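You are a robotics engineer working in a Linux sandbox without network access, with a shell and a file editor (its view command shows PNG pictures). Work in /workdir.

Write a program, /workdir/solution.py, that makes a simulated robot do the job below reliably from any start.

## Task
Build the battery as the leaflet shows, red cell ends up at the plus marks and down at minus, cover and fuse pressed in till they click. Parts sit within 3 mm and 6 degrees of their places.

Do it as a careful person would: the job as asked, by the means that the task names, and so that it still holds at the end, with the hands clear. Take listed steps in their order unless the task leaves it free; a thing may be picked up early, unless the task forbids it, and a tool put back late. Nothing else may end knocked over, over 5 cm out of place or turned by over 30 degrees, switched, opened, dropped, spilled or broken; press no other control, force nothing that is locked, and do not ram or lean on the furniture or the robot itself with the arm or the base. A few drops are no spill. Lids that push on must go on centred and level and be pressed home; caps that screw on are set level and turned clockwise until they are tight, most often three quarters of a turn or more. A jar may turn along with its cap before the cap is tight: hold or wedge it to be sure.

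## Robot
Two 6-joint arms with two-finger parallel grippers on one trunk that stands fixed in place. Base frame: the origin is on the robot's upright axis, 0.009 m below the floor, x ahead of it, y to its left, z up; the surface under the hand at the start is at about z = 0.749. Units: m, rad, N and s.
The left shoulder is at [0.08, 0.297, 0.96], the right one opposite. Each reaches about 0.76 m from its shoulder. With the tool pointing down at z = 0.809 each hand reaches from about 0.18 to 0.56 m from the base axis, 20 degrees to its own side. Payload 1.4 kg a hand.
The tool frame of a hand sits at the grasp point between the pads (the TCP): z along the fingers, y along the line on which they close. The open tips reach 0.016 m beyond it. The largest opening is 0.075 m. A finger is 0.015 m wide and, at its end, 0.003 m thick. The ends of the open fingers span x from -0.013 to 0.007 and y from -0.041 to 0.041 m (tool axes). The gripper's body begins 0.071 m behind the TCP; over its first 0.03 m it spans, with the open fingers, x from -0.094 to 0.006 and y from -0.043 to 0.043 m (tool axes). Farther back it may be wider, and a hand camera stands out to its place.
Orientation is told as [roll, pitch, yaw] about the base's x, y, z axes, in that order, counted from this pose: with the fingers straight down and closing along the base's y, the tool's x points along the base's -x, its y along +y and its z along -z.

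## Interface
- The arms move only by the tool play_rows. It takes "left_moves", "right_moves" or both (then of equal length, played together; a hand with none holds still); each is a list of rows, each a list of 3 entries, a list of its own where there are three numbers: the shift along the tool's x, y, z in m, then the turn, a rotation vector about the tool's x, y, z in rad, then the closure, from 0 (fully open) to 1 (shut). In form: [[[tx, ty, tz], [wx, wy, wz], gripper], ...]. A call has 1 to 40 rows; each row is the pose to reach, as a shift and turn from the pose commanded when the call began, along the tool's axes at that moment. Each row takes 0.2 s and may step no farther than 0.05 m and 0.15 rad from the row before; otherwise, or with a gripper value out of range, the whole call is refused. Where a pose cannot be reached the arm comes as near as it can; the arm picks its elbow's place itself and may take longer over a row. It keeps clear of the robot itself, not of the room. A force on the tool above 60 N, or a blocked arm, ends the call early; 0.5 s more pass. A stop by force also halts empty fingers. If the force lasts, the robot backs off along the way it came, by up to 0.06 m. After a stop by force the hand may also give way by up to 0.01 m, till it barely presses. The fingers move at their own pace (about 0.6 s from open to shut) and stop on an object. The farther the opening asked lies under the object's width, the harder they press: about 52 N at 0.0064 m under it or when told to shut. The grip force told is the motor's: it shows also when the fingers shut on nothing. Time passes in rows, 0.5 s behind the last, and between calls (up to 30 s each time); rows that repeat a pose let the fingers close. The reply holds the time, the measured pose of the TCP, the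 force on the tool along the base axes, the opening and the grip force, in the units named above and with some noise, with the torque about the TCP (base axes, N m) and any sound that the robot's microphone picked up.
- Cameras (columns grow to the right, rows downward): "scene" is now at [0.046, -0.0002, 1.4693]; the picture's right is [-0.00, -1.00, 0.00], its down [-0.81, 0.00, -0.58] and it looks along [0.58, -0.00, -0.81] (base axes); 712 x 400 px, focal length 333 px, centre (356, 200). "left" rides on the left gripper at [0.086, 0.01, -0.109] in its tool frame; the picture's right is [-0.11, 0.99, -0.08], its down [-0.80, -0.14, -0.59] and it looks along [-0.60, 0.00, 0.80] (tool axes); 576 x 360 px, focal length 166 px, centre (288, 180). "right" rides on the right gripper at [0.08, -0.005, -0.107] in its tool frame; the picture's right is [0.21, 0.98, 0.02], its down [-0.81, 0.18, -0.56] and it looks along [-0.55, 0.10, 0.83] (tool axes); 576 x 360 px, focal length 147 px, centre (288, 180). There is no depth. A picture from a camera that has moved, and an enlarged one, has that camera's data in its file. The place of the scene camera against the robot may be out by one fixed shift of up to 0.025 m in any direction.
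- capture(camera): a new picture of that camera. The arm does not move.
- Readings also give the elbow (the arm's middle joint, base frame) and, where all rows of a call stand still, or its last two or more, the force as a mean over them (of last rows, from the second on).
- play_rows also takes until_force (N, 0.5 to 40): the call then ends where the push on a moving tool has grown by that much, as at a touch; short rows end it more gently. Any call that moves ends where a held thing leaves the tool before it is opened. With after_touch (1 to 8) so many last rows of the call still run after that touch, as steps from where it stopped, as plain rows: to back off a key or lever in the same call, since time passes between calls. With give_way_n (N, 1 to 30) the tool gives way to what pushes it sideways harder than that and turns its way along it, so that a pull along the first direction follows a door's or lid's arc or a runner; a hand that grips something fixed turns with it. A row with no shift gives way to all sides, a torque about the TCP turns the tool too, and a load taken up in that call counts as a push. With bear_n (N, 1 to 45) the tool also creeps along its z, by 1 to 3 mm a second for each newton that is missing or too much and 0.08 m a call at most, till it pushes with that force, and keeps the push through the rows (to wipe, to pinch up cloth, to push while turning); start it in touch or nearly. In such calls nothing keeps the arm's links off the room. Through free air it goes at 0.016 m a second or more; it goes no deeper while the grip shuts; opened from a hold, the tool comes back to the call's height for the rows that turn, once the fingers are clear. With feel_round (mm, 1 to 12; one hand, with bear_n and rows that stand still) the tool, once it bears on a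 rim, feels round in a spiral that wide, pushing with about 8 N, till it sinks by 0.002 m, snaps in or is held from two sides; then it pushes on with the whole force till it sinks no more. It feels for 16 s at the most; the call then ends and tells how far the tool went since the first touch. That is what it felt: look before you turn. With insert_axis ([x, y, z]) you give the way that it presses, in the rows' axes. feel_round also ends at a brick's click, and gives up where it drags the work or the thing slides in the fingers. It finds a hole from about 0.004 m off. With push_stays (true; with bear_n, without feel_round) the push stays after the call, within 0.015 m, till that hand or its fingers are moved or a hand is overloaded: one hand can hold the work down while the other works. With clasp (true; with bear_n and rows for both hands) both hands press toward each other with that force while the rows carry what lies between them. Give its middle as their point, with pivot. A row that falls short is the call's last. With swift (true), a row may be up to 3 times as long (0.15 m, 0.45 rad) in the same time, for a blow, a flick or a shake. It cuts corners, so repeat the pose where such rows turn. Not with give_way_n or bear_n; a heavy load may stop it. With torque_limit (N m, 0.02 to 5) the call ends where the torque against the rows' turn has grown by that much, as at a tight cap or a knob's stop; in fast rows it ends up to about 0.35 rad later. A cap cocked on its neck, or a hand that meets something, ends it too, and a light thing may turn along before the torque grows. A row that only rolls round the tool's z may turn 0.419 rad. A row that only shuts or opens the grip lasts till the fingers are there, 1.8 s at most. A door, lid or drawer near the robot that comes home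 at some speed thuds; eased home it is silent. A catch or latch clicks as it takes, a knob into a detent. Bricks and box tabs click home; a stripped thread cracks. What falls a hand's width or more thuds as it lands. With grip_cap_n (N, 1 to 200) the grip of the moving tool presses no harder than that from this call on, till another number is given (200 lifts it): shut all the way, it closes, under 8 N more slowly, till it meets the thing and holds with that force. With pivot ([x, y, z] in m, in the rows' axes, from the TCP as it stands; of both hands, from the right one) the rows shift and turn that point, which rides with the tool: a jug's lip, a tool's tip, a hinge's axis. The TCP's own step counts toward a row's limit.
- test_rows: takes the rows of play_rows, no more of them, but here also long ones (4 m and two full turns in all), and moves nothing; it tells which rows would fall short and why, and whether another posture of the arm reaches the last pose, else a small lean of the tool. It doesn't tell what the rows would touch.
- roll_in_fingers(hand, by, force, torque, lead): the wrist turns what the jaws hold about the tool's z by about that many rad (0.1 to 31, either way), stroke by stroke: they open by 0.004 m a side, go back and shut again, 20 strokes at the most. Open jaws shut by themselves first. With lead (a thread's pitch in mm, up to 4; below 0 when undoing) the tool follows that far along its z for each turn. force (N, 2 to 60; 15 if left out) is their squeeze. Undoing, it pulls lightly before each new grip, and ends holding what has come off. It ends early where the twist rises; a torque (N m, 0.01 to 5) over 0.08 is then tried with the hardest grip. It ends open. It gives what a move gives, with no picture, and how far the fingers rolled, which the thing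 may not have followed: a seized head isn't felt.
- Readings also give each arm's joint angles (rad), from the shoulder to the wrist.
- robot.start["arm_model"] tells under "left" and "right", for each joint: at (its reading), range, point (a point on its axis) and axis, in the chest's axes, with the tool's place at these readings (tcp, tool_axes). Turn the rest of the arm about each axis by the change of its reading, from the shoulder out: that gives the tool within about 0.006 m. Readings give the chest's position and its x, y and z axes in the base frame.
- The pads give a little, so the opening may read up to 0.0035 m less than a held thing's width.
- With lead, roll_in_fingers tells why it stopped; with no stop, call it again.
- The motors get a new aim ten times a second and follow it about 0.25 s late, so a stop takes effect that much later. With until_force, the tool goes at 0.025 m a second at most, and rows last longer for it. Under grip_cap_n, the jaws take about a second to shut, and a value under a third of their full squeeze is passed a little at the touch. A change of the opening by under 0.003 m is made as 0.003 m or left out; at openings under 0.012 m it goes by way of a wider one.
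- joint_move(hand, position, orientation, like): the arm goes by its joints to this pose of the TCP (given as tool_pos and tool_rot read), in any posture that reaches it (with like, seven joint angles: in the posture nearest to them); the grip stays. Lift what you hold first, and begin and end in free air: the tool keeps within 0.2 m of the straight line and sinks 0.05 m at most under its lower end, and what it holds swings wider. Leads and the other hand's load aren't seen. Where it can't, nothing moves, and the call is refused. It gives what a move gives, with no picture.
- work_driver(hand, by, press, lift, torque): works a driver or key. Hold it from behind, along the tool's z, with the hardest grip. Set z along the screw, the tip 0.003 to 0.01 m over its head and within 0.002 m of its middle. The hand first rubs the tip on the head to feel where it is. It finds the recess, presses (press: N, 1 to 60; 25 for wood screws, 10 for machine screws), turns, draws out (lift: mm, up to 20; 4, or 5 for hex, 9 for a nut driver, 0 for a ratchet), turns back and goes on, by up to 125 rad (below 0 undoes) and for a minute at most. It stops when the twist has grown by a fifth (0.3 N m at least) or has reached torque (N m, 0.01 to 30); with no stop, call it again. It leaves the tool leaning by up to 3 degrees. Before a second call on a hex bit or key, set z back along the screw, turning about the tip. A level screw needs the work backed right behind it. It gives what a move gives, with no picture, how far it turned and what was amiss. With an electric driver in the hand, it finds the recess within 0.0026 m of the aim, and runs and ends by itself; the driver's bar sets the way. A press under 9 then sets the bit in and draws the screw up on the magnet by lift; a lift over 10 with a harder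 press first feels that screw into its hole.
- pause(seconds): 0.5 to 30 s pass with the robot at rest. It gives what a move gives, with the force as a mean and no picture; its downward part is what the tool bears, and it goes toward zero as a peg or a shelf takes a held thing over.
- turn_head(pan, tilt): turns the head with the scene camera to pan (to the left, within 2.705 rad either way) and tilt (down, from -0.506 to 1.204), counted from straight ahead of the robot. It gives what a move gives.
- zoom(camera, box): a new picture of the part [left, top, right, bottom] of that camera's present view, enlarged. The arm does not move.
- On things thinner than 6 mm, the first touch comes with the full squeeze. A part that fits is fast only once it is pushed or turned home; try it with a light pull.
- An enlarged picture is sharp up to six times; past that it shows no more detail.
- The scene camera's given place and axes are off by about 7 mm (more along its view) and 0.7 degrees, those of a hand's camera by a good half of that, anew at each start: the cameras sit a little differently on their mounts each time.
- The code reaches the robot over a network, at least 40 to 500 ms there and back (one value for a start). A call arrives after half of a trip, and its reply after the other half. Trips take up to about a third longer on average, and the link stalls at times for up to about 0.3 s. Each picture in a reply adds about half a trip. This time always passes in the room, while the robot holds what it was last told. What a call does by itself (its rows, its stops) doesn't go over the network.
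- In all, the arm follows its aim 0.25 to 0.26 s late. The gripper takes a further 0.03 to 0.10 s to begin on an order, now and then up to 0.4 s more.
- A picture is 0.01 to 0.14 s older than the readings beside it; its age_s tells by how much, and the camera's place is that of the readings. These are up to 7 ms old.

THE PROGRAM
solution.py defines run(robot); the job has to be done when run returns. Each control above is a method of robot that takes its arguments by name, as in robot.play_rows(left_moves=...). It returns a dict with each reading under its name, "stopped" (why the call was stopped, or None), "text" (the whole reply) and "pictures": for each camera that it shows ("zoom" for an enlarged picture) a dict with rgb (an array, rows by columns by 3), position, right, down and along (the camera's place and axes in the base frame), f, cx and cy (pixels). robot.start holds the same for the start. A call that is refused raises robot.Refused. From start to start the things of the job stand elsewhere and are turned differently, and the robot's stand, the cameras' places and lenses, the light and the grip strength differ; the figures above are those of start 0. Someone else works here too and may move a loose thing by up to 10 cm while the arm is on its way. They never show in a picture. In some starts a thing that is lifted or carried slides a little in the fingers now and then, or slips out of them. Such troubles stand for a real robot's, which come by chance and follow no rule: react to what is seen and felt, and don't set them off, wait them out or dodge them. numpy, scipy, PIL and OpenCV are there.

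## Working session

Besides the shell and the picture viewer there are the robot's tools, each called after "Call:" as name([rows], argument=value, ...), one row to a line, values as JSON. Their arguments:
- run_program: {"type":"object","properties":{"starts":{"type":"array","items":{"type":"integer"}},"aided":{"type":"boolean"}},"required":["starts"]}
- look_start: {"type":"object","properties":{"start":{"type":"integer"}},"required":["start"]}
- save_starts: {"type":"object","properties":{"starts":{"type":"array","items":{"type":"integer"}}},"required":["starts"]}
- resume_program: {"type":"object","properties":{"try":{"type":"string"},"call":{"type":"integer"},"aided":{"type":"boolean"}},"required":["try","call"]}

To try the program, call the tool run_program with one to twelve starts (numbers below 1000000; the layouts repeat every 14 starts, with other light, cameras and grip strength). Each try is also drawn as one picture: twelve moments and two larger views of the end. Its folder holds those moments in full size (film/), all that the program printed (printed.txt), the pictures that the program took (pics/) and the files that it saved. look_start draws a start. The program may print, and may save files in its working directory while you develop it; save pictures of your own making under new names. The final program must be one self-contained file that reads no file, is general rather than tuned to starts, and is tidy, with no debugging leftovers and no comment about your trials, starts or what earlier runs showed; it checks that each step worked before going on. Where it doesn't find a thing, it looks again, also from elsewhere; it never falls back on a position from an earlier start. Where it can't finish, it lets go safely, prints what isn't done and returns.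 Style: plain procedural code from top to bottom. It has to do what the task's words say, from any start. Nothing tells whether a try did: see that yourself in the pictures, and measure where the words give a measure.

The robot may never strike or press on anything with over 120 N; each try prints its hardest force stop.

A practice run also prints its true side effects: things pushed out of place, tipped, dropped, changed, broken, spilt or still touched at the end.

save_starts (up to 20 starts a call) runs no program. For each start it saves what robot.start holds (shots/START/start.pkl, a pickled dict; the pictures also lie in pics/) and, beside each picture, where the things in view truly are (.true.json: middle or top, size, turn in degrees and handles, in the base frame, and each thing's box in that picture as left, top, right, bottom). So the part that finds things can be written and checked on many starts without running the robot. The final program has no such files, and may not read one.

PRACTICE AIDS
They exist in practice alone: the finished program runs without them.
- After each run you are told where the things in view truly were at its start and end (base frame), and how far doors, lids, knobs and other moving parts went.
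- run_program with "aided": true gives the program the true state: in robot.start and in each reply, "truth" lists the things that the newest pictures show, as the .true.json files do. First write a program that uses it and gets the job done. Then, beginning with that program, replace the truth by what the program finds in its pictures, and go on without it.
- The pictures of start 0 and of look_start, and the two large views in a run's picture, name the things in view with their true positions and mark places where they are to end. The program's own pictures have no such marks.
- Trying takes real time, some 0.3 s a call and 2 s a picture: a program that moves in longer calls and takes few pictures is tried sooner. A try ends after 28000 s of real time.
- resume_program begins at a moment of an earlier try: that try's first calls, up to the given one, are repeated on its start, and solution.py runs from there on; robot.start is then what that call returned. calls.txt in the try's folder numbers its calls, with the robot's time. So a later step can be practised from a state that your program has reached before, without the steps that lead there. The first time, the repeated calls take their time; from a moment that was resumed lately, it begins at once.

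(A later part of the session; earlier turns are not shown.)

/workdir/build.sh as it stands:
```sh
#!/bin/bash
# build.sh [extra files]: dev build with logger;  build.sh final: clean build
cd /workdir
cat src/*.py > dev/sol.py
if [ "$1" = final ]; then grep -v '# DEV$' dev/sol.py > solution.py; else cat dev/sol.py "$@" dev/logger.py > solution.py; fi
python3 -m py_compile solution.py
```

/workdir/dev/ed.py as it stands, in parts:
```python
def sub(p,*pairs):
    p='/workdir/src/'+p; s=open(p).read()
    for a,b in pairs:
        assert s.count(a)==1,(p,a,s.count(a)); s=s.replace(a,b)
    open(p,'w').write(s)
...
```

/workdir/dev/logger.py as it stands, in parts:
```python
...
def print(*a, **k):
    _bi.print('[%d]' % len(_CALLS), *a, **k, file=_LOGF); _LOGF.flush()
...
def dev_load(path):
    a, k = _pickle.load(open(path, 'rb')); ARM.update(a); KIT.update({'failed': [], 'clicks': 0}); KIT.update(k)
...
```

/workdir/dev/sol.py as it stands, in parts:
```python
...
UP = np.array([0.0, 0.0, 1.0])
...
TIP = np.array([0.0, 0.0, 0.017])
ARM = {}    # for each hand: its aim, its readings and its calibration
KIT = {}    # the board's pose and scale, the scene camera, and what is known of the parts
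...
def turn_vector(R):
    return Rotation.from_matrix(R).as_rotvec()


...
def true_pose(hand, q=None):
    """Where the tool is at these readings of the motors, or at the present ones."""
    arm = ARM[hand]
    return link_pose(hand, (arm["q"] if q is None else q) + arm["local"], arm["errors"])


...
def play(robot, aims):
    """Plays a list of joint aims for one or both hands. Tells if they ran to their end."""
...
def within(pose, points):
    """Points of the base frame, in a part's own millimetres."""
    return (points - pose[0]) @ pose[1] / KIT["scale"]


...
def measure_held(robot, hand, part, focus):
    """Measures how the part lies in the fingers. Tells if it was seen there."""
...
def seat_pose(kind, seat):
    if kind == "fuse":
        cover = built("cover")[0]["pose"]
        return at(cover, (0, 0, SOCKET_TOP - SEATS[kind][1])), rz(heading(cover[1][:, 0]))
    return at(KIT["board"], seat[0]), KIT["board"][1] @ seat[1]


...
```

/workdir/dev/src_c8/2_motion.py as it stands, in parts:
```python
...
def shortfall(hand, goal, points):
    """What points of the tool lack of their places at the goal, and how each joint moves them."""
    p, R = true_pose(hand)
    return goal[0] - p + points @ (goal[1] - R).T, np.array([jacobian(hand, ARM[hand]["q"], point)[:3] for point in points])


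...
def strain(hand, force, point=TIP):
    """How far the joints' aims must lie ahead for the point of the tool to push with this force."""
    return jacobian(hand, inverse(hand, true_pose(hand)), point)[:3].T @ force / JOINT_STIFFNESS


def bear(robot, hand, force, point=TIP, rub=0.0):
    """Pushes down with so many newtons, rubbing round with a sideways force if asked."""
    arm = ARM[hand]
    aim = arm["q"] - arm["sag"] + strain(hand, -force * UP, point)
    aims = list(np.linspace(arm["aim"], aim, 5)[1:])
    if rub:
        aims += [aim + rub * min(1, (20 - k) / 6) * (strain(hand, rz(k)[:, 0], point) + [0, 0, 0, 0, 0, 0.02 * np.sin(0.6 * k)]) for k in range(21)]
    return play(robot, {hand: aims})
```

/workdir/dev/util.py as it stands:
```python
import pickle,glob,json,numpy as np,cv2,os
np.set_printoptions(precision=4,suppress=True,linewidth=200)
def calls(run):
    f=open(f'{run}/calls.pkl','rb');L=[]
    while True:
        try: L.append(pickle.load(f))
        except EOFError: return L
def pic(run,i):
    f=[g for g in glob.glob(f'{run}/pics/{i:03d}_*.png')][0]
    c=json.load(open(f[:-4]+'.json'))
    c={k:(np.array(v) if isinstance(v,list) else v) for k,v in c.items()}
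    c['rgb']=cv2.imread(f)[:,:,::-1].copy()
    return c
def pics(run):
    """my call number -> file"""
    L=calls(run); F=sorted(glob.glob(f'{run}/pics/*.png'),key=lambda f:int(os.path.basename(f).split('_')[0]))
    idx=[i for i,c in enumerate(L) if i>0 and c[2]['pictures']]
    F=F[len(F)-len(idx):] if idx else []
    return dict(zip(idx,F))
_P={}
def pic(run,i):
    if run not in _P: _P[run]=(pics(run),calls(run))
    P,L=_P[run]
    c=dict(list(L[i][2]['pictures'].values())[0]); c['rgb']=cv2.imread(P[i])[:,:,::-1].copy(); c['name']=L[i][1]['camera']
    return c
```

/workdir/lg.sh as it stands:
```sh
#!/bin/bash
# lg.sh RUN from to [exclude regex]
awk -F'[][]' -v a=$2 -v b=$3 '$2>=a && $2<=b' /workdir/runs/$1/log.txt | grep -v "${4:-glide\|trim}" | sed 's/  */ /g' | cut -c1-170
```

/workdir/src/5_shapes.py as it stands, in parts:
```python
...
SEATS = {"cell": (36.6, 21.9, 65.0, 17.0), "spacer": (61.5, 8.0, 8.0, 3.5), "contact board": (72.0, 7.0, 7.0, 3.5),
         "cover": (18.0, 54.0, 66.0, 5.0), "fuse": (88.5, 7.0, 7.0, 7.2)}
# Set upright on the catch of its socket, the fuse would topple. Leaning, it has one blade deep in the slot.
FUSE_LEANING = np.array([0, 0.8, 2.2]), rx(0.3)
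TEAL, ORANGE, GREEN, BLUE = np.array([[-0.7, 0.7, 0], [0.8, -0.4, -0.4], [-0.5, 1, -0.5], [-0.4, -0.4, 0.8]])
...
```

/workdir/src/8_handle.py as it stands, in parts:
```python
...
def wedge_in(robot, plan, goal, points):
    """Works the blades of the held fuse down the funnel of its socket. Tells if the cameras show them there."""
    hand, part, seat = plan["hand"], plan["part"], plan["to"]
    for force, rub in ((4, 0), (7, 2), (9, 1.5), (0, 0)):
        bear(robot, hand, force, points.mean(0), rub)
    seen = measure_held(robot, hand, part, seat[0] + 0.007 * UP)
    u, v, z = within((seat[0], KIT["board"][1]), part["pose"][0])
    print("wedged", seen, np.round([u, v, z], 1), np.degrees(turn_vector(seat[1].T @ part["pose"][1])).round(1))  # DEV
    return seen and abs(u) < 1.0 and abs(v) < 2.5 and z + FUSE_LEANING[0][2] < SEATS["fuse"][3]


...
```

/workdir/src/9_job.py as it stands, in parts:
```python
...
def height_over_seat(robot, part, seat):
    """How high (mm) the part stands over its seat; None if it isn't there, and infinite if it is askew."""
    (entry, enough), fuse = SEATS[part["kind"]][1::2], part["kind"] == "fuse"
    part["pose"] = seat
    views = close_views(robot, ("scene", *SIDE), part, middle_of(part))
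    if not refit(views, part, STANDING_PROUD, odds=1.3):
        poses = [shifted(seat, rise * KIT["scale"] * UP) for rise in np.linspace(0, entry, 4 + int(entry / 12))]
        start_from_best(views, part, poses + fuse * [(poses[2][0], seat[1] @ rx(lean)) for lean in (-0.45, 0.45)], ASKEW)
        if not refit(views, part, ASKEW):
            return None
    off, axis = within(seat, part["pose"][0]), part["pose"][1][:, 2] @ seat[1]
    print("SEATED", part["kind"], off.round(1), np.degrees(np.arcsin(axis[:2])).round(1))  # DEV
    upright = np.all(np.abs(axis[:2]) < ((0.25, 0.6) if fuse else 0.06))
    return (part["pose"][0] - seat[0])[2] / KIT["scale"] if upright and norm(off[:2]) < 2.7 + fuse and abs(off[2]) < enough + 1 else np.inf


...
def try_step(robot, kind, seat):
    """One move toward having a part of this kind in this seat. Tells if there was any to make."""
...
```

```bash
cd /workdir; ./lg.sh 031_start119 0 400 "glide\|trim\|slid\|STATE" | cut -c1-140
```

```text
[4] PLAN fuse right 5.6 True 0.003 1 0.019 [-108. -249. 2.] [-0. 1. 91.]
[7] guesses [0.87 0.32]
[7] fit fuse s65/75 s23/24 r57/76 r8/8 moved [-0.5 -0. 0.4] [-0.1 0.7 0.4] [-2. 5. 4. -9. -2. -2.]
[10] at grasp [0.8 1.1 0.1]
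[11] gripped 0.0183 0.0193 [1. 1. 0.]
[17] fit fuse s2/4 s112/123 l44/59 l165/179 r53/68 r126/150 moved [0.1 0.1 0.2] [ 1. 0.3 -0.1] grip change [1.3 0.1 1.1] [ 1. -4. 6. -9. -3.
[21] fit fuse s1/3 s110/130 l32/48 l165/179 r53/68 r119/154 moved [ 0.2 -0. -0. ] [-0.7 0. 0.3] grip change [-0.1 -0.1 0.1] [ 2. -3. 4. -5. 
[31] fit fuse s2/3 s90/115 l38/49 l166/178 r54/62 r107/151 moved [-0.1 -0.1 0. ] [-0.4 0.3 0.4] grip change [-0. -0.1 -0.1] [ 7. -4. 6. -6. 
[35] fit fuse s2/3 s100/121 l35/49 l168/179 r54/68 r109/152 moved [ 0.1 0.1 -0. ] [ 0.3 -0.1 0. ] grip change [-0.1 0. 0.2] [ 7. -3. 5. -6. 
[36] entering [0.5 0.4 1.1]
[39] TEXT right hand out of reach, approached as far as the arm can: row 8 (row 8: the arm would meet the robot's body; short by 0.012 m and
[39] A move was stopped: out of reach
[45] fit fuse s1/3 s96/128 l36/42 l154/169 r44/60 r109/129 moved [0. 0. 0.] [ 0.8 -0.2 -0.5] grip change [-0. 0. 0.] [ 7. 2. 8. -16. 8. 9.]
[45] wedged True [-0.2 -1. 5.1] [ 0.3 0.8 -0.9]
[45] The fuse did not go in.
[49] fit fuse s1/3 s103/127 l28/46 l169/179 r52/68 r133/154 moved [-0.1 -0. 0. ] [-0.7 0.9 1.2] grip change [-0.3 -0. 0.5] [ 5. -1. 4. -7. 3
[53] fit fuse s1/3 s90/120 l32/48 l167/179 r59/68 r124/152 moved [-0.7 -0.1 -0.1] [-0.1 2.8 0.9] grip change [ 0.4 -0.1 -0.5] [ 7. -2. 4. -7
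[58] fit fuse s1/3 s83/113 l41/52 l168/178 r61/68 r130/151 moved [-0.2 0. 0. ] [ 0.2 -0.5 -1.8] grip change [ 0.1 0. -0.1] [ 7. -1. 4. -7. -
[59] entering [0.4 0.1 1.5]
[62] TEXT right hand out of reach, approached as far as the arm can: row 8 (row 8: the arm would meet the robot's body; short by 0.011 m and
[62] A move was stopped: out of reach
[68] fit fuse s1/2 s93/123 l40/45 l149/167 r53/60 r105/150 moved [ 0.4 0.1 -0.1] [ 0.5 -1.6 -0.8] grip change [-0.1 0. 0.4] [ 6. -0. 4. -7. 
[68] wedged True [ 0.1 -0.4 5. ] [ 1. 1.4 -2.9]
[68] The fuse did not go in.
[72] fit fuse s0/3 s91/115 l47/60 l169/179 r58/68 r129/152 moved [-0. -0. 0.1] [-0.2 1.1 0.5] grip change [-0. -0. -0.1] [ 4. -2. 5. -8. -2.
[76] fit fuse s2/3 s101/129 l37/46 l167/178 r57/68 r115/153 moved [ 0.1 -0. 0. ] [-0.6 -0.1 0.4] grip change [-0.1 -0. 0. ] [ 3. -0. 3. -5. 
[80] fit fuse s2/3 s93/123 l35/47 l167/178 r57/68 r111/153 moved [-0.1 0. -0. ] [-0. 0.3 0.3] grip change [ 0. -0. -0.] [ 4. -1. 4. -5. 4. 7
[85] fit fuse s2/3 s94/121 l36/49 l169/179 r54/68 r111/152 moved [-0.1 -0. 0. ] [-0. -0.4 -0.2] grip change [-0. 0. -0.] [ 5. 0. 4. -7. 6. 8
[86] entering [-0.1 1.1 1.2]
[89] TEXT right hand out of reach, approached as far as the arm can: row 8 (row 8: the arm would meet the robot's body; short by 0.012 m and
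[89] A move was stopped: out of reach
[95] fit fuse s1/3 s96/127 l32/44 l152/169 r53/62 r108/127 moved [ 0.2 0. -0. ] [ 0.7 -0.2 -0.6] grip change [-0.1 -0. 0.2] [ 7. 2. 7. -14. 
[95] wedged True [-0.1 -0.8 5.4] [ 0.1 0.2 -1. ]
[95] The fuse did not go in.
[101] fit fuse s34/60 s226/241 l33/58 l415/446 r55/68 r73/74 moved [-0.1 0. 0.2] [-0.2 0.1 0.2] grip change [ 0.6 -0. -0.1] [ 2. 0. -1. -1. 
[109] PLAN fuse right 5.5 True 0.003 0 0.019 [-100. -109. 2.] [-0. 1. 91.]
[112] guesses [ 0.58 -0.12]
[112] fit fuse s57/74 s229/243 r51/74 r50/50 moved [-0.2 0.4 0.6] [ 1. -0.4 -0. ] [ 0. 1. -1. -0. 2. 6.]
[115] at grasp [ 0.1 -0.1 -1.5]
[116] gripped 0.0183 0.0193 [ 0.9 -1.2 -0.9]
[122] fit fuse s3/7 s95/119 l47/60 l166/179 r49/64 r131/150 moved [-0.4 -0. -0.1] [ 0.2 1.8 -0. ] grip change [ 1.3 -0. -0.2] [ 1. -4. 6. -9
[126] fit fuse s2/4 s90/121 l39/52 l161/178 r52/64 r123/152 moved [ 0.1 -0. -0. ] [-0.2 -0.6 0.3] grip change [-0.1 -0. 0.1] [ 1. -1. 5. -10
[136] fit fuse s3/5 s86/118 l38/48 l162/179 r49/64 r116/151 moved [-0.1 0. -0. ] [0.2 0.2 0.2] grip change [ 0.1 0. -0.1] [ 5. -2. 5. -8. -6
[146] fit fuse s3/4 s89/119 l32/48 l164/179 r57/68 r115/151 moved [ 0. -0.1 0. ] [-0.1 -0.1 0.2] grip change [-0. -0.1 0. ] [ 7. -3. 5. -8. 
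[148] entering [ 1.1 -0.7 1.5]
[151] TEXT right hand out of reach, approached as far as the arm can: row 8 (row 8: the arm would meet the robot's body; short by 0.012 m an
[151] A move was stopped: out of reach
[157] fit fuse s1/3 s96/125 l34/42 l145/168 r49/60 r114/153 moved [ 0.1 0.1 -0. ] [ 0.6 -1. -0.7] grip change [-0. 0.1 0.2] [ 4. 0. 4. -8. 2
[157] wedged True [-0.1 -0.5 5.1] [ 0.5 -0.5 -1.3]
[157] The fuse did not go in.
[161] fit fuse s1/3 s95/121 l42/51 l169/179 r55/64 r130/153 moved [-0.1 -0.1 -0. ] [-0.4 0.3 0.2] grip change [ 0. -0. -0.1] [ 4. -2. 5. -9.
[165] fit fuse s1/3 s92/123 l32/48 l164/178 r46/64 r125/151 moved [-0. -0. 0.1] [-0.2 0.4 0.3] grip change [-0. -0. -0.1] [ 7. -1. 4. -9. -1
[175] fit fuse s3/4 s88/118 l36/48 l157/178 r50/68 r123/151 moved [ 0.1 -0. 0. ] [-0.1 0.1 0.2] grip change [-0.1 -0. 0.1] [ 7. -2. 5. -9. -
[176] entering [ 0.5 -0.4 1.2]
[179] TEXT right hand out of reach, approached as far as the arm can: row 8 (row 8: the arm would meet the robot's body; short by 0.013 m an
[179] A move was stopped: out of reach
[185] fit fuse s2/4 s90/125 l39/45 l150/169 r51/64 r116/149 moved [ 0.2 0.1 -0.1] [ 0.1 -0.9 -0.4] grip change [-0. 0.1 0.2] [ 6. 1. 6. -13.
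[185] wedged True [-0. -0.3 5.3] [-0.1 0.5 -0.8]
[185] The fuse did not go in.
[189] fit fuse s1/3 s98/123 l34/50 l157/179 r53/68 r135/153 moved [-0.2 -0.1 0.1] [0.1 0.8 0.2] grip change [ 0. -0. -0.2] [ 4. -2. 7. -10. 
[193] fit fuse s1/3 s90/123 l41/52 l155/178 r52/69 r132/154 moved [0. 0.1 0.1] [ 0.4 -0.3 -0.1] grip change [-0. 0.1 -0. ] [ 2. -1. 3. -8. -
[200] fit fuse s2/4 s81/115 l40/52 l158/178 r48/65 r122/151 moved [ 0.1 -0. -0.2] [-0.1 -0.4 -0.3] grip change [ 0. -0.1 0.3] [ 7. -2. 5. -8
[205] fit fuse s2/3 s84/119 l35/51 l156/178 r55/68 r128/153 moved [ 0.1 0. -0.1] [-0.1 0.5 0.3] grip change [ 0. 0. -0.3] [ 7. -1. 4. -8. -2
[206] entering [ 0.8 -0.5 1.7]
[209] TEXT right hand out of reach, approached as far as the arm can: row 8 (row 8: the arm would meet the robot's body; short by 0.012 m an
[209] A move was stopped: out of reach
[215] fit fuse s1/3 s91/125 l39/44 l147/168 r51/60 r108/151 moved [ 0.4 0.1 -0.1] [ 0.6 -1.2 -0.5] grip change [-0.1 0.1 0.4] [ 6. 1. 7. -14
[215] wedged True [ 0. -0.5 5. ] [ 0.9 -0.2 -1.8]
[215] The fuse did not go in.
[221] fit fuse s36/61 s251/260 l30/58 l406/436 r46/62 r112/112 moved [-0.3 0. 0.8] [-0.8 0.1 0.3] grip change [ 0.6 -0.1 -0.2] [ 1. 3. -4. 1
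[229] PLAN fuse right 6.5 True 0.003 0 0.019 [-111. -86. 2.] [-0. 1. 91.]
[232] guesses [ 0.59 -0.14]
[232] fit fuse s56/73 s256/258 r52/74 r86/86 moved [-0.4 0.4 0.7] [ 0.6 -0.5 -0. ] [ 1. 3. -4. 4. 4. 8.]
[235] at grasp [-0.3 0.8 -2.2]
[236] gripped 0.0183 0.0193 [ 0.1 0.2 -1.8]
[242] fit fuse s2/6 s94/120 l41/56 l160/179 r48/66 r129/149 moved [ 0.3 -0.3 0.1] [ 0.1 -0.5 0. ] grip change [ 0.6 -0.2 -1. ] [ 1. -5. 5. -
[246] fit fuse s2/4 s95/121 l40/53 l166/178 r53/65 r115/153 moved [-0.2 -0.1 0.2] [-0.4 -0.2 0.3] grip change [-0.1 0. 0.2] [ 2. -2. 6. -10.
[247] entering [0.2 0.4 1.1]
[250] TEXT right hand out of reach, approached as far as the arm can: row 7 (row 7: the arm would meet the robot's body; short by 0.003 m an
[250] A move was stopped: out of reach
[256] fit fuse s3/3 s99/128 l38/45 l157/168 r40/61 r121/151 moved [ 0.3 0.1 -0.1] [ 0.7 -1.3 -0.9] grip change [-0. 0. 0.3] [ 6. 2. 7. -16. 
[256] wedged True [ 0.1 -0.9 4.9] [ 0.2 -0.7 -2.1]
[257] let go True 0.0183
[259] TEXT heard: thud
[264] fit fuse s0/29 s195/222 l0/29 l283/294 r13/29 r137/166 moved [ 0.1 0.2 -0. ] [0.2 0.1 0. ] [-10. 8. -2. 2. -7. -13.]
[264] guesses [-0.59 -0.61 -0.56 -0.42 -0.48 -0.47]
[264] fit fuse s0/44 s195/222 l6/49 l300/311 r17/51 r146/175 moved [-0.8 -1.4 -3.1] [ 10.2 -12.7 10.8] [-10. 8. -2. 2. -7. -14.]
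[264] The fuse is not in its seat.
[267] lost fuse [ -2. 0. 108.]
[269] found fuse [-103. -66. 2.] [ 0.18 0.98 -0. ] 142 1 0.39
[269] PLAN fuse right 9.2 False 0 3 0.019 [-106. -79. 2.] [-101. -109. 2.]
[272] guesses [0.72 0.13]
[272] fit fuse s4/8 s128/130 r63/74 r90/90 moved [-0.3 0.5 0.4] [-1.1 -0.3 0.1] [-1. 1. 4. -4. -0. 1.]
[276] at grasp [1.1 0.7 0. ]
[277] gripped 0.0183 0.0193 [1.3 0.5 0.1]
[282] fit fuse s30/52 s221/234 l25/51 l432/463 r32/54 r56/61 moved [ 0.2 -0.2 0.2] [0.2 5.9 0. ] grip change [ 0.5 -0. -1. ] [ 2. 2. 2. -3. 
[290] PLAN fuse right 6.5 True 0.003 0 0.019 [-103. -110. 2.] [-0. 1. 91.]
[293] guesses [ 0.62 -0.07]
[293] fit fuse s58/74 s225/236 r52/74 r45/46 moved [-0.4 0.4 0.6] [ 1.3 -0.3 -0. ] [-1. 1. -0. -1. 0. 5.]
[297] at grasp [ 0.6 0.4 -1.4]
[298] gripped 0.0183 0.0193 [ 1. -0.4 -1. ]
[304] fit fuse s0/4 s94/120 l48/60 l154/179 r44/64 r128/149 moved [ 0. -0.2 0.1] [ 0.4 1.4 -0.4] grip change [ 0.8 -0.1 -0.4] [ 0. -6. 6. -8
[308] fit fuse s1/3 s92/125 l37/51 l157/178 r48/64 r116/152 moved [-0.1 -0.1 -0. ] [-0.9 0.5 0.5] grip change [ 0.1 -0.1 -0.1] [ 0. -3. 5. -
[317] fit fuse s3/4 s82/117 l38/50 l163/179 r45/63 r113/150 moved [0.1 0.1 0.1] [ 0.2 -0.2 0.1] grip change [-0.1 0.1 0.1] [ 6. -1. 5. -10. 
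[322] fit fuse s1/3 s90/120 l36/51 l165/179 r48/63 r112/152 moved [-0.1 -0. 0. ] [0.1 0.1 0.1] grip change [ 0. -0. -0.1] [ 7. -1. 3. -6. -1
[323] entering [0.3 0.2 1.1]
[326] TEXT right hand out of reach, approached as far as the arm can: row 8 (row 8: the arm would meet the robot's body; short by 0.012 m an
[326] A move was stopped: out of reach
[332] fit fuse s2/3 s95/125 l33/42 l153/168 r51/59 r108/150 moved [ 0.2 0.1 -0.1] [ 0.2 -1.1 -0.5] grip change [-0. 0. 0.3] [ 5. -0. 5. -9. 
[332] wedged True [ 0. -1. 4.9] [-0.3 0.3 -1.3]
[333] let go True 0.0183
[340] fit fuse s0/29 s191/222 l0/29 l276/287 r12/29 r135/166 moved [ 0.1 0.1 -0.1] [0.2 0.1 0. ] [ -9. 8. -1. 1. -7. -13.]
[340] guesses [-0.63 -0.58 -0.54 -0.4 -0.43 -0.31]
[340] fit fuse s1/45 s200/229 l29/60 l291/302 r16/47 r134/165 moved [ 0.1 -0.4 -1.4] [-9.4 -8.6 18.9] [ -9. 8. -1. 1. -7. -13.]
[340] The fuse is not in its seat.
[343] lost fuse [ 0. -4. 105.]
[345] found fuse [75. 11. 9.] [ 0.24 -0.97 0. ] 69 17 0.26
[360] found fuse [77. 10. 2.] [ 0.21 -0.98 0. ] 95 9 0.28
[360] PLAN fuse right 7.4 True 0.003 0 0.019 [75. 23. 2.] [-0. 1. 91.]
[363] guesses [0.61 0.23]
[363] fit fuse s38/38 s179/219 r54/74 r0/0 moved [0.2 0.4 0. ] [ 0.2 0.1 -0.1] [-1. 1. 0. -0. 6. -3.]
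[366] at grasp [-0.8 -0.4 -0.2]
[367] gripped 0.0183 0.0193 [-0.6 -0.5 -0.1]
[373] fit fuse s2/5 s95/120 l47/56 l168/179 r50/62 r128/149 moved [0. 0. 0.3] [1. 0.2 0.3] grip change [-1.4 0.1 0.9] [-0. -7. 7. -8. -7. 5.
[377] fit fuse s1/2 s87/117 l39/48 l164/179 r53/67 r127/153 moved [-0.4 -0.2 -0.1] [-1.3 0.5 0.9] grip change [ 0.2 -0.2 -0.3] [-0. -3. 5. -
[384] fit fuse s1/3 s81/113 l33/47 l166/179 r50/67 r131/152 moved [-0.1 -0. 0.1] [0.3 0.1 0.3] grip change [-0.1 0. -0.1] [ 4. -2. 6. -10. -
[389] fit fuse s1/3 s81/113 l33/47 l168/179 r45/67 r131/152 moved [ 0. 0. -0.1] [0.2 0.2 0.1] grip change [0. 0. 0.1] [ 6. -2. 6. -11. 2. 7.
[391] entering [-0.1 0.4 1. ]
[394] TEXT right hand out of reach, approached as far as the arm can: row 8 (row 8: the arm would meet the robot's body; short by 0.012 m an
[394] A move was stopped: out of reach
[400] fit fuse s0/2 s87/122 l33/42 l158/168 r49/61 r120/151 moved [ 0.2 0.1 -0.1] [ 0.3 -0.9 -0.1] grip change [-0.1 0.1 0.3] [ 6. -1. 7. -1
[400] wedged True [ 0. -0.4 5.1] [-0.3 1.1 -0.2]
[400] The fuse did not go in.
```

```bash
cd /workdir && grep "wedged\|SEATED\|heard\|PLAN\|press\|let go\|not in" runs/031_start119/log.txt | awk -F'[][]' '$2>400' | cut -c1-100; cat > dev/x.py <<'E'
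from replay import *
I=[]
for run,ns in (('031_start119',(44,45,255,256)),('030_start119',(707,708,899,900))):
    r='/workdir/runs/'+run
    row=[]
    for n in ns:
        im=pic(r,n)['rgb'];h,w=im.shape[:2]
        im=(255*(im/255)**.7).astype(np.uint8)
        row.append(cv2.resize(im[h//2-70:h//2+70,w//2-70:w//2+70][::-1,::-1],None,fx=3,fy=3,interpolation=cv2.INTER_CUBIC))
    I.append(np.hstack(row))
cv2.imwrite('/workdir/a.png',np.vstack(I)[:,:,::-1])
E
cd dev; python3 x.py
```

```text
[431] wedged True [-0.  -0.8  4.6] [ 1.   0.7 -1.1]
[432] let go True 0.0183
[434] TEXT heard: thud
[439] The fuse is not in its seat.
[444] PLAN fuse right 10.5 False 0 12 0.019 [-88.   3.   2.] [ -90. -102.    2.]
[464] PLAN fuse right 6.8 True 0.003 0 0.019 [ -92. -103.    2.] [-0.  1. 91.]
[505] wedged True [-0.1 -1.4  4.5] [-0.3 -0.2 -0.7]
[506] let go True 0.0183
[513] The fuse is not in its seat.
[518] PLAN fuse left 12.2 False 0 18 0.019 [-32.   8.  90.] [ 69. 174.   2.]
[538] PLAN fuse left 6.2 True 0.003 0 0.019 [ 68. 173.   2.] [-0.  1. 91.]
[565] wedged True [-0.   1.2  1.3] [ 0.7  1.1 -1.1]
[566] let go True 0.0183
[573] SEATED fuse [-0.6  0.1  3.6] [  1.7 -10. ]
[583] press 5 [-0.5 -0.2 -1.8] [ 0.8 -0.1  1.8] 0.0099
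[584] press 10 [-0.8 -0.2 -1.3] [-0.4  0.4  4.8] 0.0101
[585] press 15 [-0.7 -0.5 -0.4] [-1.5 -1.1 12.3] 0.0099
[586] press 20 [-0.7 -0.8 -0. ] [-0.4 -0.7 17.8] 0.0099
[587] press 25 [-0.7 -3.7  2.1] [-1.   0.5 20.5] 0.0104
[588] press 30 [ 0.4 -3.6  3.1] [ 0.1  0.4 27.1] 0.0104
[589] TEXT heard: snap
[589] press 35 [ 2.1 -2.6 10.4] [-0.7  0.4 28.1] 0.0104
[590] press 40 [ 2.1 -2.7 11.9] [-0.2 -1.  35.3] 0.0104
[591] press 45 [ 2.1 -2.7 12.4] [-1.6 -1.4 40.4] 0.0104
[591] pressed 50 1 -1.0
[598] SEATED fuse [-0.1  0.3 -0.5] [ 0.4 -0.6]
```

View /workdir/a.png

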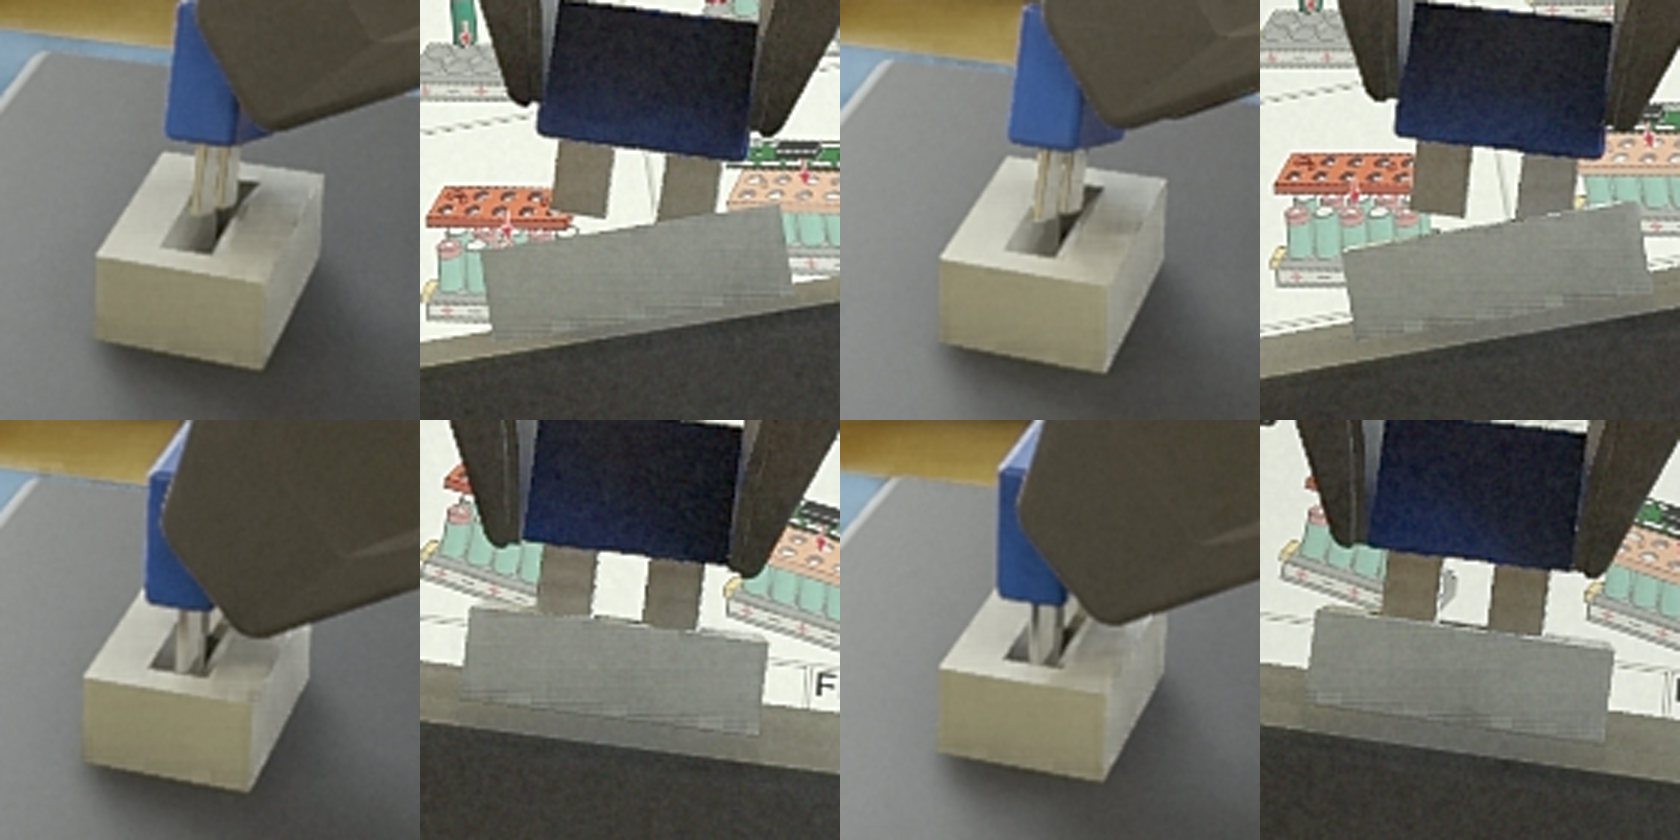

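```bash
cd /workdir && cat > dev/x.py <<'E'
from ed import *
sub('5_shapes.py',('(88.5, 7.0, 7.0, 7.2)','(88.5, 7.0, 7.0, 6.2)'),('np.array([0, 0.8, 2.2])','np.array([0, 1.3, 2.2])'))
sub('2_motion.py',('''def bear(robot, hand, force, point=TIP, rub=0.0):
    """Pushes down with so many newtons, rubbing round with a sideways force if asked."""''','''def bear(robot, hand, force, point=TIP, rub=0.0, thrust=0.0):
    """Pushes down with so many newtons; if asked, also along the fingers, and rubbing round with a sideways force."""'''),
('strain(hand, -force * UP, point)','strain(hand, thrust * true_pose(hand)[1][:, 2] - force * UP, point)'))
sub('8_handle.py',('''    for force, rub in ((4, 0), (7, 2), (9, 1.5), (0, 0)):
        bear(robot, hand, force, points.mean(0), rub)
''','''    for force, rub, thrust in ((4, 0, 2), (7, 1.5, 5), (7, 2, 8), (0, 0, 0)):
        bear(robot, hand, force, points.mean(0), rub, thrust)
        print("wedging", (shortfall(hand, goal, points)[0].mean(0) * 1000).round(1), ARM[hand]["force"])  # DEV
'''))
sub('9_job.py',('abs(off[2]) < enough + 1 ','abs(off[2]) < enough + 1.5 '))
E
cd dev && python3 x.py && cd .. && ./res.sh 030_start119 593 'try_step(robot, "fuse", None)'
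```

```text
(no output)
```

Call:
resume_program(try="030_start119", call=593)

```text
start 119: the program ran to its end; ended at 1108 s after 95 calls; force stops 0; side effects: pack board was pushed out of place; picture: runs/032_start119/film.png
truly, at the start (base frame, m): battery cell middle [0.416, 0.003, 0.788], turned 130.0 degrees; battery cell middle [0.429, 0.034, 0.788], turned -40.0 degrees; battery cell middle [0.394, 0.086, 0.788], turned -22.0 degrees; battery cell middle [0.391, 0.237, 0.776], turned -126.0 degrees; battery cell middle [0.461, 0.032, 0.788], turned -7.0 degrees; battery cell middle [0.436, 0.077, 0.788], turned -127.0 degrees; battery cell middle [0.468, 0.113, 0.788], turned 148.0 degrees; battery cell middle [0.487, 0.002, 0.788], turned -38.0 degrees; battery cell middle [0.506, 0.06, 0.788], turned -137.0 degrees; battery cell middle [0.503, 0.112, 0.788], turned -141.0 degrees; cell spacer middle [0.5, -0.279, 0.768], turned -179.0 degrees; contact board middle [0.61, -0.294, 0.766], turned 102.0 degrees; battery cover middle [0.586, 0.107, 0.782], turned -68.0 degrees; blade fuse middle [0.444, -0.224, 0.757], turned 100.0 degrees; battery base middle [0.537, -0.093, 0.768], turned -87.0 degrees; battery kit board middle [0.537, -0.098, 0.767], turned -87.0 degrees
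truly, at the end (base frame, m): battery cover middle [0.378, -0.108, 0.813], turned 93.0 degrees; blade fuse middle [0.284, -0.23, 0.757], turned 63.0 degrees; blue t-shirt middle [0.482, 0.397, 0.774], its own corners (two of the hem, then the upper outer ends) [[0.405, 0.386, 0.744], [0.476, 0.4, 0.744], [0.538, 0.299, 0.743], [0.424, 0.47, 0.743]], the middle of its top edge [0.568, 0.378, 0.747], 20% lying open; folded blue t-shirt middle [0.528, -0.567, 0.794], turned -87.0 degrees; folded blue t-shirt middle [0.529, -0.566, 0.773], turned -86.0 degrees; folded blue t-shirt middle [0.533, -0.574, 0.752], turned -88.0 degrees; battery base middle [0.377, -0.103, 0.768], turned -87.0 degrees; battery kit board middle [0.378, -0.107, 0.767], turned -87.0 degrees
real s 250 cpu 13
```

```bash
cd /workdir; ./lg.sh 032_start119 0 400 "glide\|trim\|slid\|STATE\| fit \|guesses" | cut -c1-100
```

```text
[3] PLAN fuse right 5.6 True 0.003 1 0.019 [-108. -249. 2.] [-0. 2. 91.]
[9] at grasp [-0.2 -0.4 -0.6]
[10] gripped 0.0183 0.0193 [-0.2 -0.5 -0.6]
[26] entering [0.2 0.8 1.3]
[27] wedging [ 0.2 1.6 -5.1] [1.1 0.3 1.7]
[28] wedging [ 0.7 2.9 -3.5] [-0.3 0.4 3.9]
[29] wedging [ 0.4 3.5 -3.1] [-1.5 0.8 6.7]
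[30] wedging [-0. 2.2 -4.5] [-0.6 0.6 1.7]
[33] wedged True [ 0.1 -0.8 4.2] [ 0.4 -0.5 -1.1]
[33] The fuse did not go in.
[47] entering [-0.1 1. 1.5]
[48] wedging [ 0.2 1.5 -5.2] [0.7 0.1 1.7]
[49] wedging [ 0.1 3.7 -3.7] [1.4 1.5 3.9]
[50] wedging [-0.5 4.4 -3.1] [-1.5 0.8 4.2]
[51] wedging [-0.7 3. -4.5] [0.2 0.9 0.6]
[54] wedged True [-0. -1.3 4.1] [ 0.2 0.2 -1.3]
[54] The fuse did not go in.
[77] entering [0.4 0.7 1.4]
[78] wedging [ 0.8 1.1 -5.1] [ 1.2 -0.1 1.5]
[79] wedging [ 1.1 2.5 -3.7] [-0.1 1.3 4.4]
[80] wedging [ 0.5 3.1 -3.3] [-2. 2.1 5.5]
[81] wedging [ 0.1 1.8 -4.5] [-1.5 0.3 0.9]
[84] wedged True [ 0. -1.7 4.2] [-0.2 -0.3 -0.3]
[84] The fuse did not go in.
```

```bash
cd /workdir && cat > dev/resume.py <<'E'

def wedge_in(robot, plan, goal, points):
    hand, part, seat = plan["hand"], plan["part"], plan["to"]
    arm = ARM[hand]
    KIT["n"] = KIT.get("n", 0) + 1
    seq = [[(0,0,-3),(2,0,-6),(2,2,-6),(2,4,-6),(4,4,-9),(2,4,-12),(0,0,0)], [(1,2,-3),(2,3,-6),(2,3,-9),(0,0,0)]][KIT["n"] - 1]
    for f in seq:
        aim = arm["q"] - arm["sag"] + strain(hand, np.array(f, float), points.mean(0))
        play(robot, {hand: list(np.linspace(arm["aim"], aim, 5)[1:]) + [aim] * 2})
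        keep = {h: ARM[h]["local"] for h in ARM}
        seen = measure_held(robot, hand, part, seat[0] + 0.007 * UP)
        print("wedged", f, seen, within(seat_pose("fuse", None), part["pose"][0]).round(1), within((seat[0], KIT["board"][1]), part["pose"][0]).round(1), np.degrees(turn_vector(seat[1].T @ part["pose"][1])).round(1), arm["force"])
    return KIT["n"] == 2

def run(robot):
    dev_load('/workdir/runs/030_start119/state593.pkl')
    try_step(robot, "fuse", None)
E
./build.sh dev/resume.py
```

```text
(no output)
```

Call:
resume_program(try="030_start119", call=593)

```text
start 119: the program ran to its end; ended at 1146 s after 155 calls; force stops 0; side effects: pack board was pushed out of place; picture: runs/033_start119/film.png
truly, at the start (base frame, m): battery cell middle [0.416, 0.003, 0.788], turned 130.0 degrees; battery cell middle [0.429, 0.034, 0.788], turned -40.0 degrees; battery cell middle [0.394, 0.086, 0.788], turned -22.0 degrees; battery cell middle [0.391, 0.237, 0.776], turned -126.0 degrees; battery cell middle [0.461, 0.032, 0.788], turned -7.0 degrees; battery cell middle [0.436, 0.077, 0.788], turned -127.0 degrees; battery cell middle [0.468, 0.113, 0.788], turned 148.0 degrees; battery cell middle [0.487, 0.002, 0.788], turned -38.0 degrees; battery cell middle [0.506, 0.06, 0.788], turned -137.0 degrees; battery cell middle [0.503, 0.112, 0.788], turned -141.0 degrees; cell spacer middle [0.5, -0.279, 0.768], turned -179.0 degrees; contact board middle [0.61, -0.294, 0.766], turned 102.0 degrees; battery cover middle [0.586, 0.107, 0.782], turned -68.0 degrees; blade fuse middle [0.444, -0.224, 0.757], turned 100.0 degrees; battery base middle [0.537, -0.093, 0.768], turned -87.0 degrees; battery kit board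 middle [0.537, -0.098, 0.767], turned -87.0 degrees
truly, at the end (base frame, m): battery cover middle [0.378, -0.107, 0.813], turned 93.0 degrees; blade fuse middle [0.378, -0.107, 0.856], turned 93.0 degrees; blue t-shirt middle [0.482, 0.397, 0.774], its own corners (two of the hem, then the upper outer ends) [[0.405, 0.386, 0.744], [0.476, 0.4, 0.744], [0.538, 0.299, 0.743], [0.424, 0.47, 0.743]], the middle of its top edge [0.568, 0.378, 0.747], 20% lying open; folded blue t-shirt middle [0.528, -0.567, 0.794], turned -87.0 degrees; folded blue t-shirt middle [0.529, -0.566, 0.773], turned -86.0 degrees; folded blue t-shirt middle [0.533, -0.574, 0.752], turned -88.0 degrees; battery base middle [0.378, -0.102, 0.768], turned -87.0 degrees; battery kit board middle [0.378, -0.107, 0.767], turned -87.0 degrees
real s 342 cpu 18
```

```bash
cd /workdir; ./lg.sh 033_start119 0 400 "glide\|trim\|slid\|STATE\| fit \|guesses" | cut -c1-120
```

```text
[3] PLAN fuse right 5.6 True 0.003 1 0.019 [-108. -249. 2.] [-0. 2. 91.]
[9] at grasp [ 0.4 0.4 -0.5]
[10] gripped 0.0183 0.0193 [ 0.4 0.4 -0.5]
[32] entering [0.3 0.1 0.6]
[36] wedged (0, 0, -3) True [-0.1 0.8 7.8] [-0.1 -0.5 5.6] [-1.1 0.1 -0.1] [ 0.9 0.5 -0.7]
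[40] wedged (2, 0, -6) True [-0.2 0.7 7.5] [-0.2 -0.6 5.3] [-0.7 0.4 -0.5] [0.4 0.4 2.4]
[44] wedged (2, 2, -6) True [-0.1 0.8 7.4] [-0.1 -0.5 5.2] [-0.4 0.1 -0.7] [ 0.8 -0.4 2.6]
[48] wedged (2, 4, -6) True [-0.2 0.9 7.3] [-0.2 -0.4 5.1] [-0.4 0.5 -0.5] [ 1.8 -1.5 2.7]
[52] wedged (4, 4, -9) True [-0.2 1.1 7.4] [-0.2 -0.2 5.2] [-0.4 0.4 -0.4] [ 1.5 -1.3 3.7]
[53] TEXT right hand out of reach, approached as far as the arm can: row 4 (row 4: the arm would meet the robot's body; 
[53] A move was stopped: out of reach
[58] wedged (2, 4, -12) True [-0.1 1.5 7.5] [-0.1 0.2 5.3] [-0.7 -0.2 -0.3] [ 1.2 -0.2 1. ]
[62] wedged (0, 0, 0) True [-0.3 1.5 7.6] [-0.3 0.2 5.4] [-0.7 0.5 -0.5] [ 0.3 -0.5 -0.9]
[62] The fuse did not go in.
[84] entering [0.3 0.5 1.9]
[88] wedged (1, 2, -3) True [-0.1 1.5 7.7] [-0.1 0.2 5.5] [-0.7 0.8 0.3] [ 0.5 -0.4 1. ]
[92] wedged (2, 3, -6) True [-0.9 2.4 7. ] [-0.9 1.1 4.8] [-0.2 1.1 0.8] [ 1.3 -0.6 1.5]
[96] wedged (2, 3, -9) True [-0.6 2.5 4.5] [-0.6 1.2 2.3] [-0.5 2.9 0.8] [ 1.3 -0.7 2.3]
[100] wedged (0, 0, 0) True [-0.6 2.2 4.3] [-0.6 0.9 2.1] [-0.8 3.1 1. ] [ 1.7 -0.5 -1.1]
[101] let go True 0.0183
[108] SEATED fuse [-0.9 -0.1 3.7] [-7.2 -7.4]
[118] press 5 [-1.5 -0.8 -1. ] [ 0.5 -0.1 1.5] 0.0087
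[119] press 10 [-1.6 -0.9 -0.8] [-0.4 -0.5 4.8] 0.0087
[120] press 15 [-1.7 -0.8 -0.4] [-0.5 0.4 10.4] 0.0087
[121] press 20 [-1.7 -1.6 0.7] [-0.6 0.7 16.1] 0.0087
[122] press 25 [-1.7 -1.3 1.2] [ 0.3 0.1 23.1] 0.0087
[123] press 30 [ 1. -3. 3.9] [-1.3 -0.3 26. ] 0.009
[124] press 35 [ 6.2 -2.2 9.1] [-1.7 -0.3 31.3] 0.0087
[125] press 40 [ 6.6 -2.7 9.8] [-0.9 0.8 36.8] 0.0087
[126] press 45 [ 6.9 -2.7 10.3] [-2.2 0.3 42.4] 0.0084
[127] press 50 [ 7.6 -2.4 10.6] [-2.7 0.6 45.4] 0.0084
[128] press 55 [ 7.8 -2.3 11. ] [-2. 0.3 50.6] 0.0084
[128] pressed 55 0 -1.0
[135] SEATED fuse [-0.3 0.4 2.2] [ 0.2 -0.9]
[143] press 5 [-0.9 0.3 -0.4] [-0.9 0. 2. ] 0.0087
[144] press 10 [-1.1 0.4 0.1] [-0.6 0.3 5. ] 0.0087
[145] press 15 [-1.4 0.7 0.4] [ 1.6 -0.7 9.8] 0.0087
[146] TEXT heard: snap
[146] press 20 [-1.3 0.6 1.9] [ 1.1 0. 16.8] 0.0087
[147] press 25 [-0.9 0.2 3.2] [ 0.9 0.1 21.2] 0.0087
[148] press 30 [0. 0.7 4.6] [ 0.2 -0.5 26.8] 0.0087
[148] pressed 35 1 -1.0
[155] SEATED fuse [-0.4 0.3 0.5] [1.7 0.1]
```

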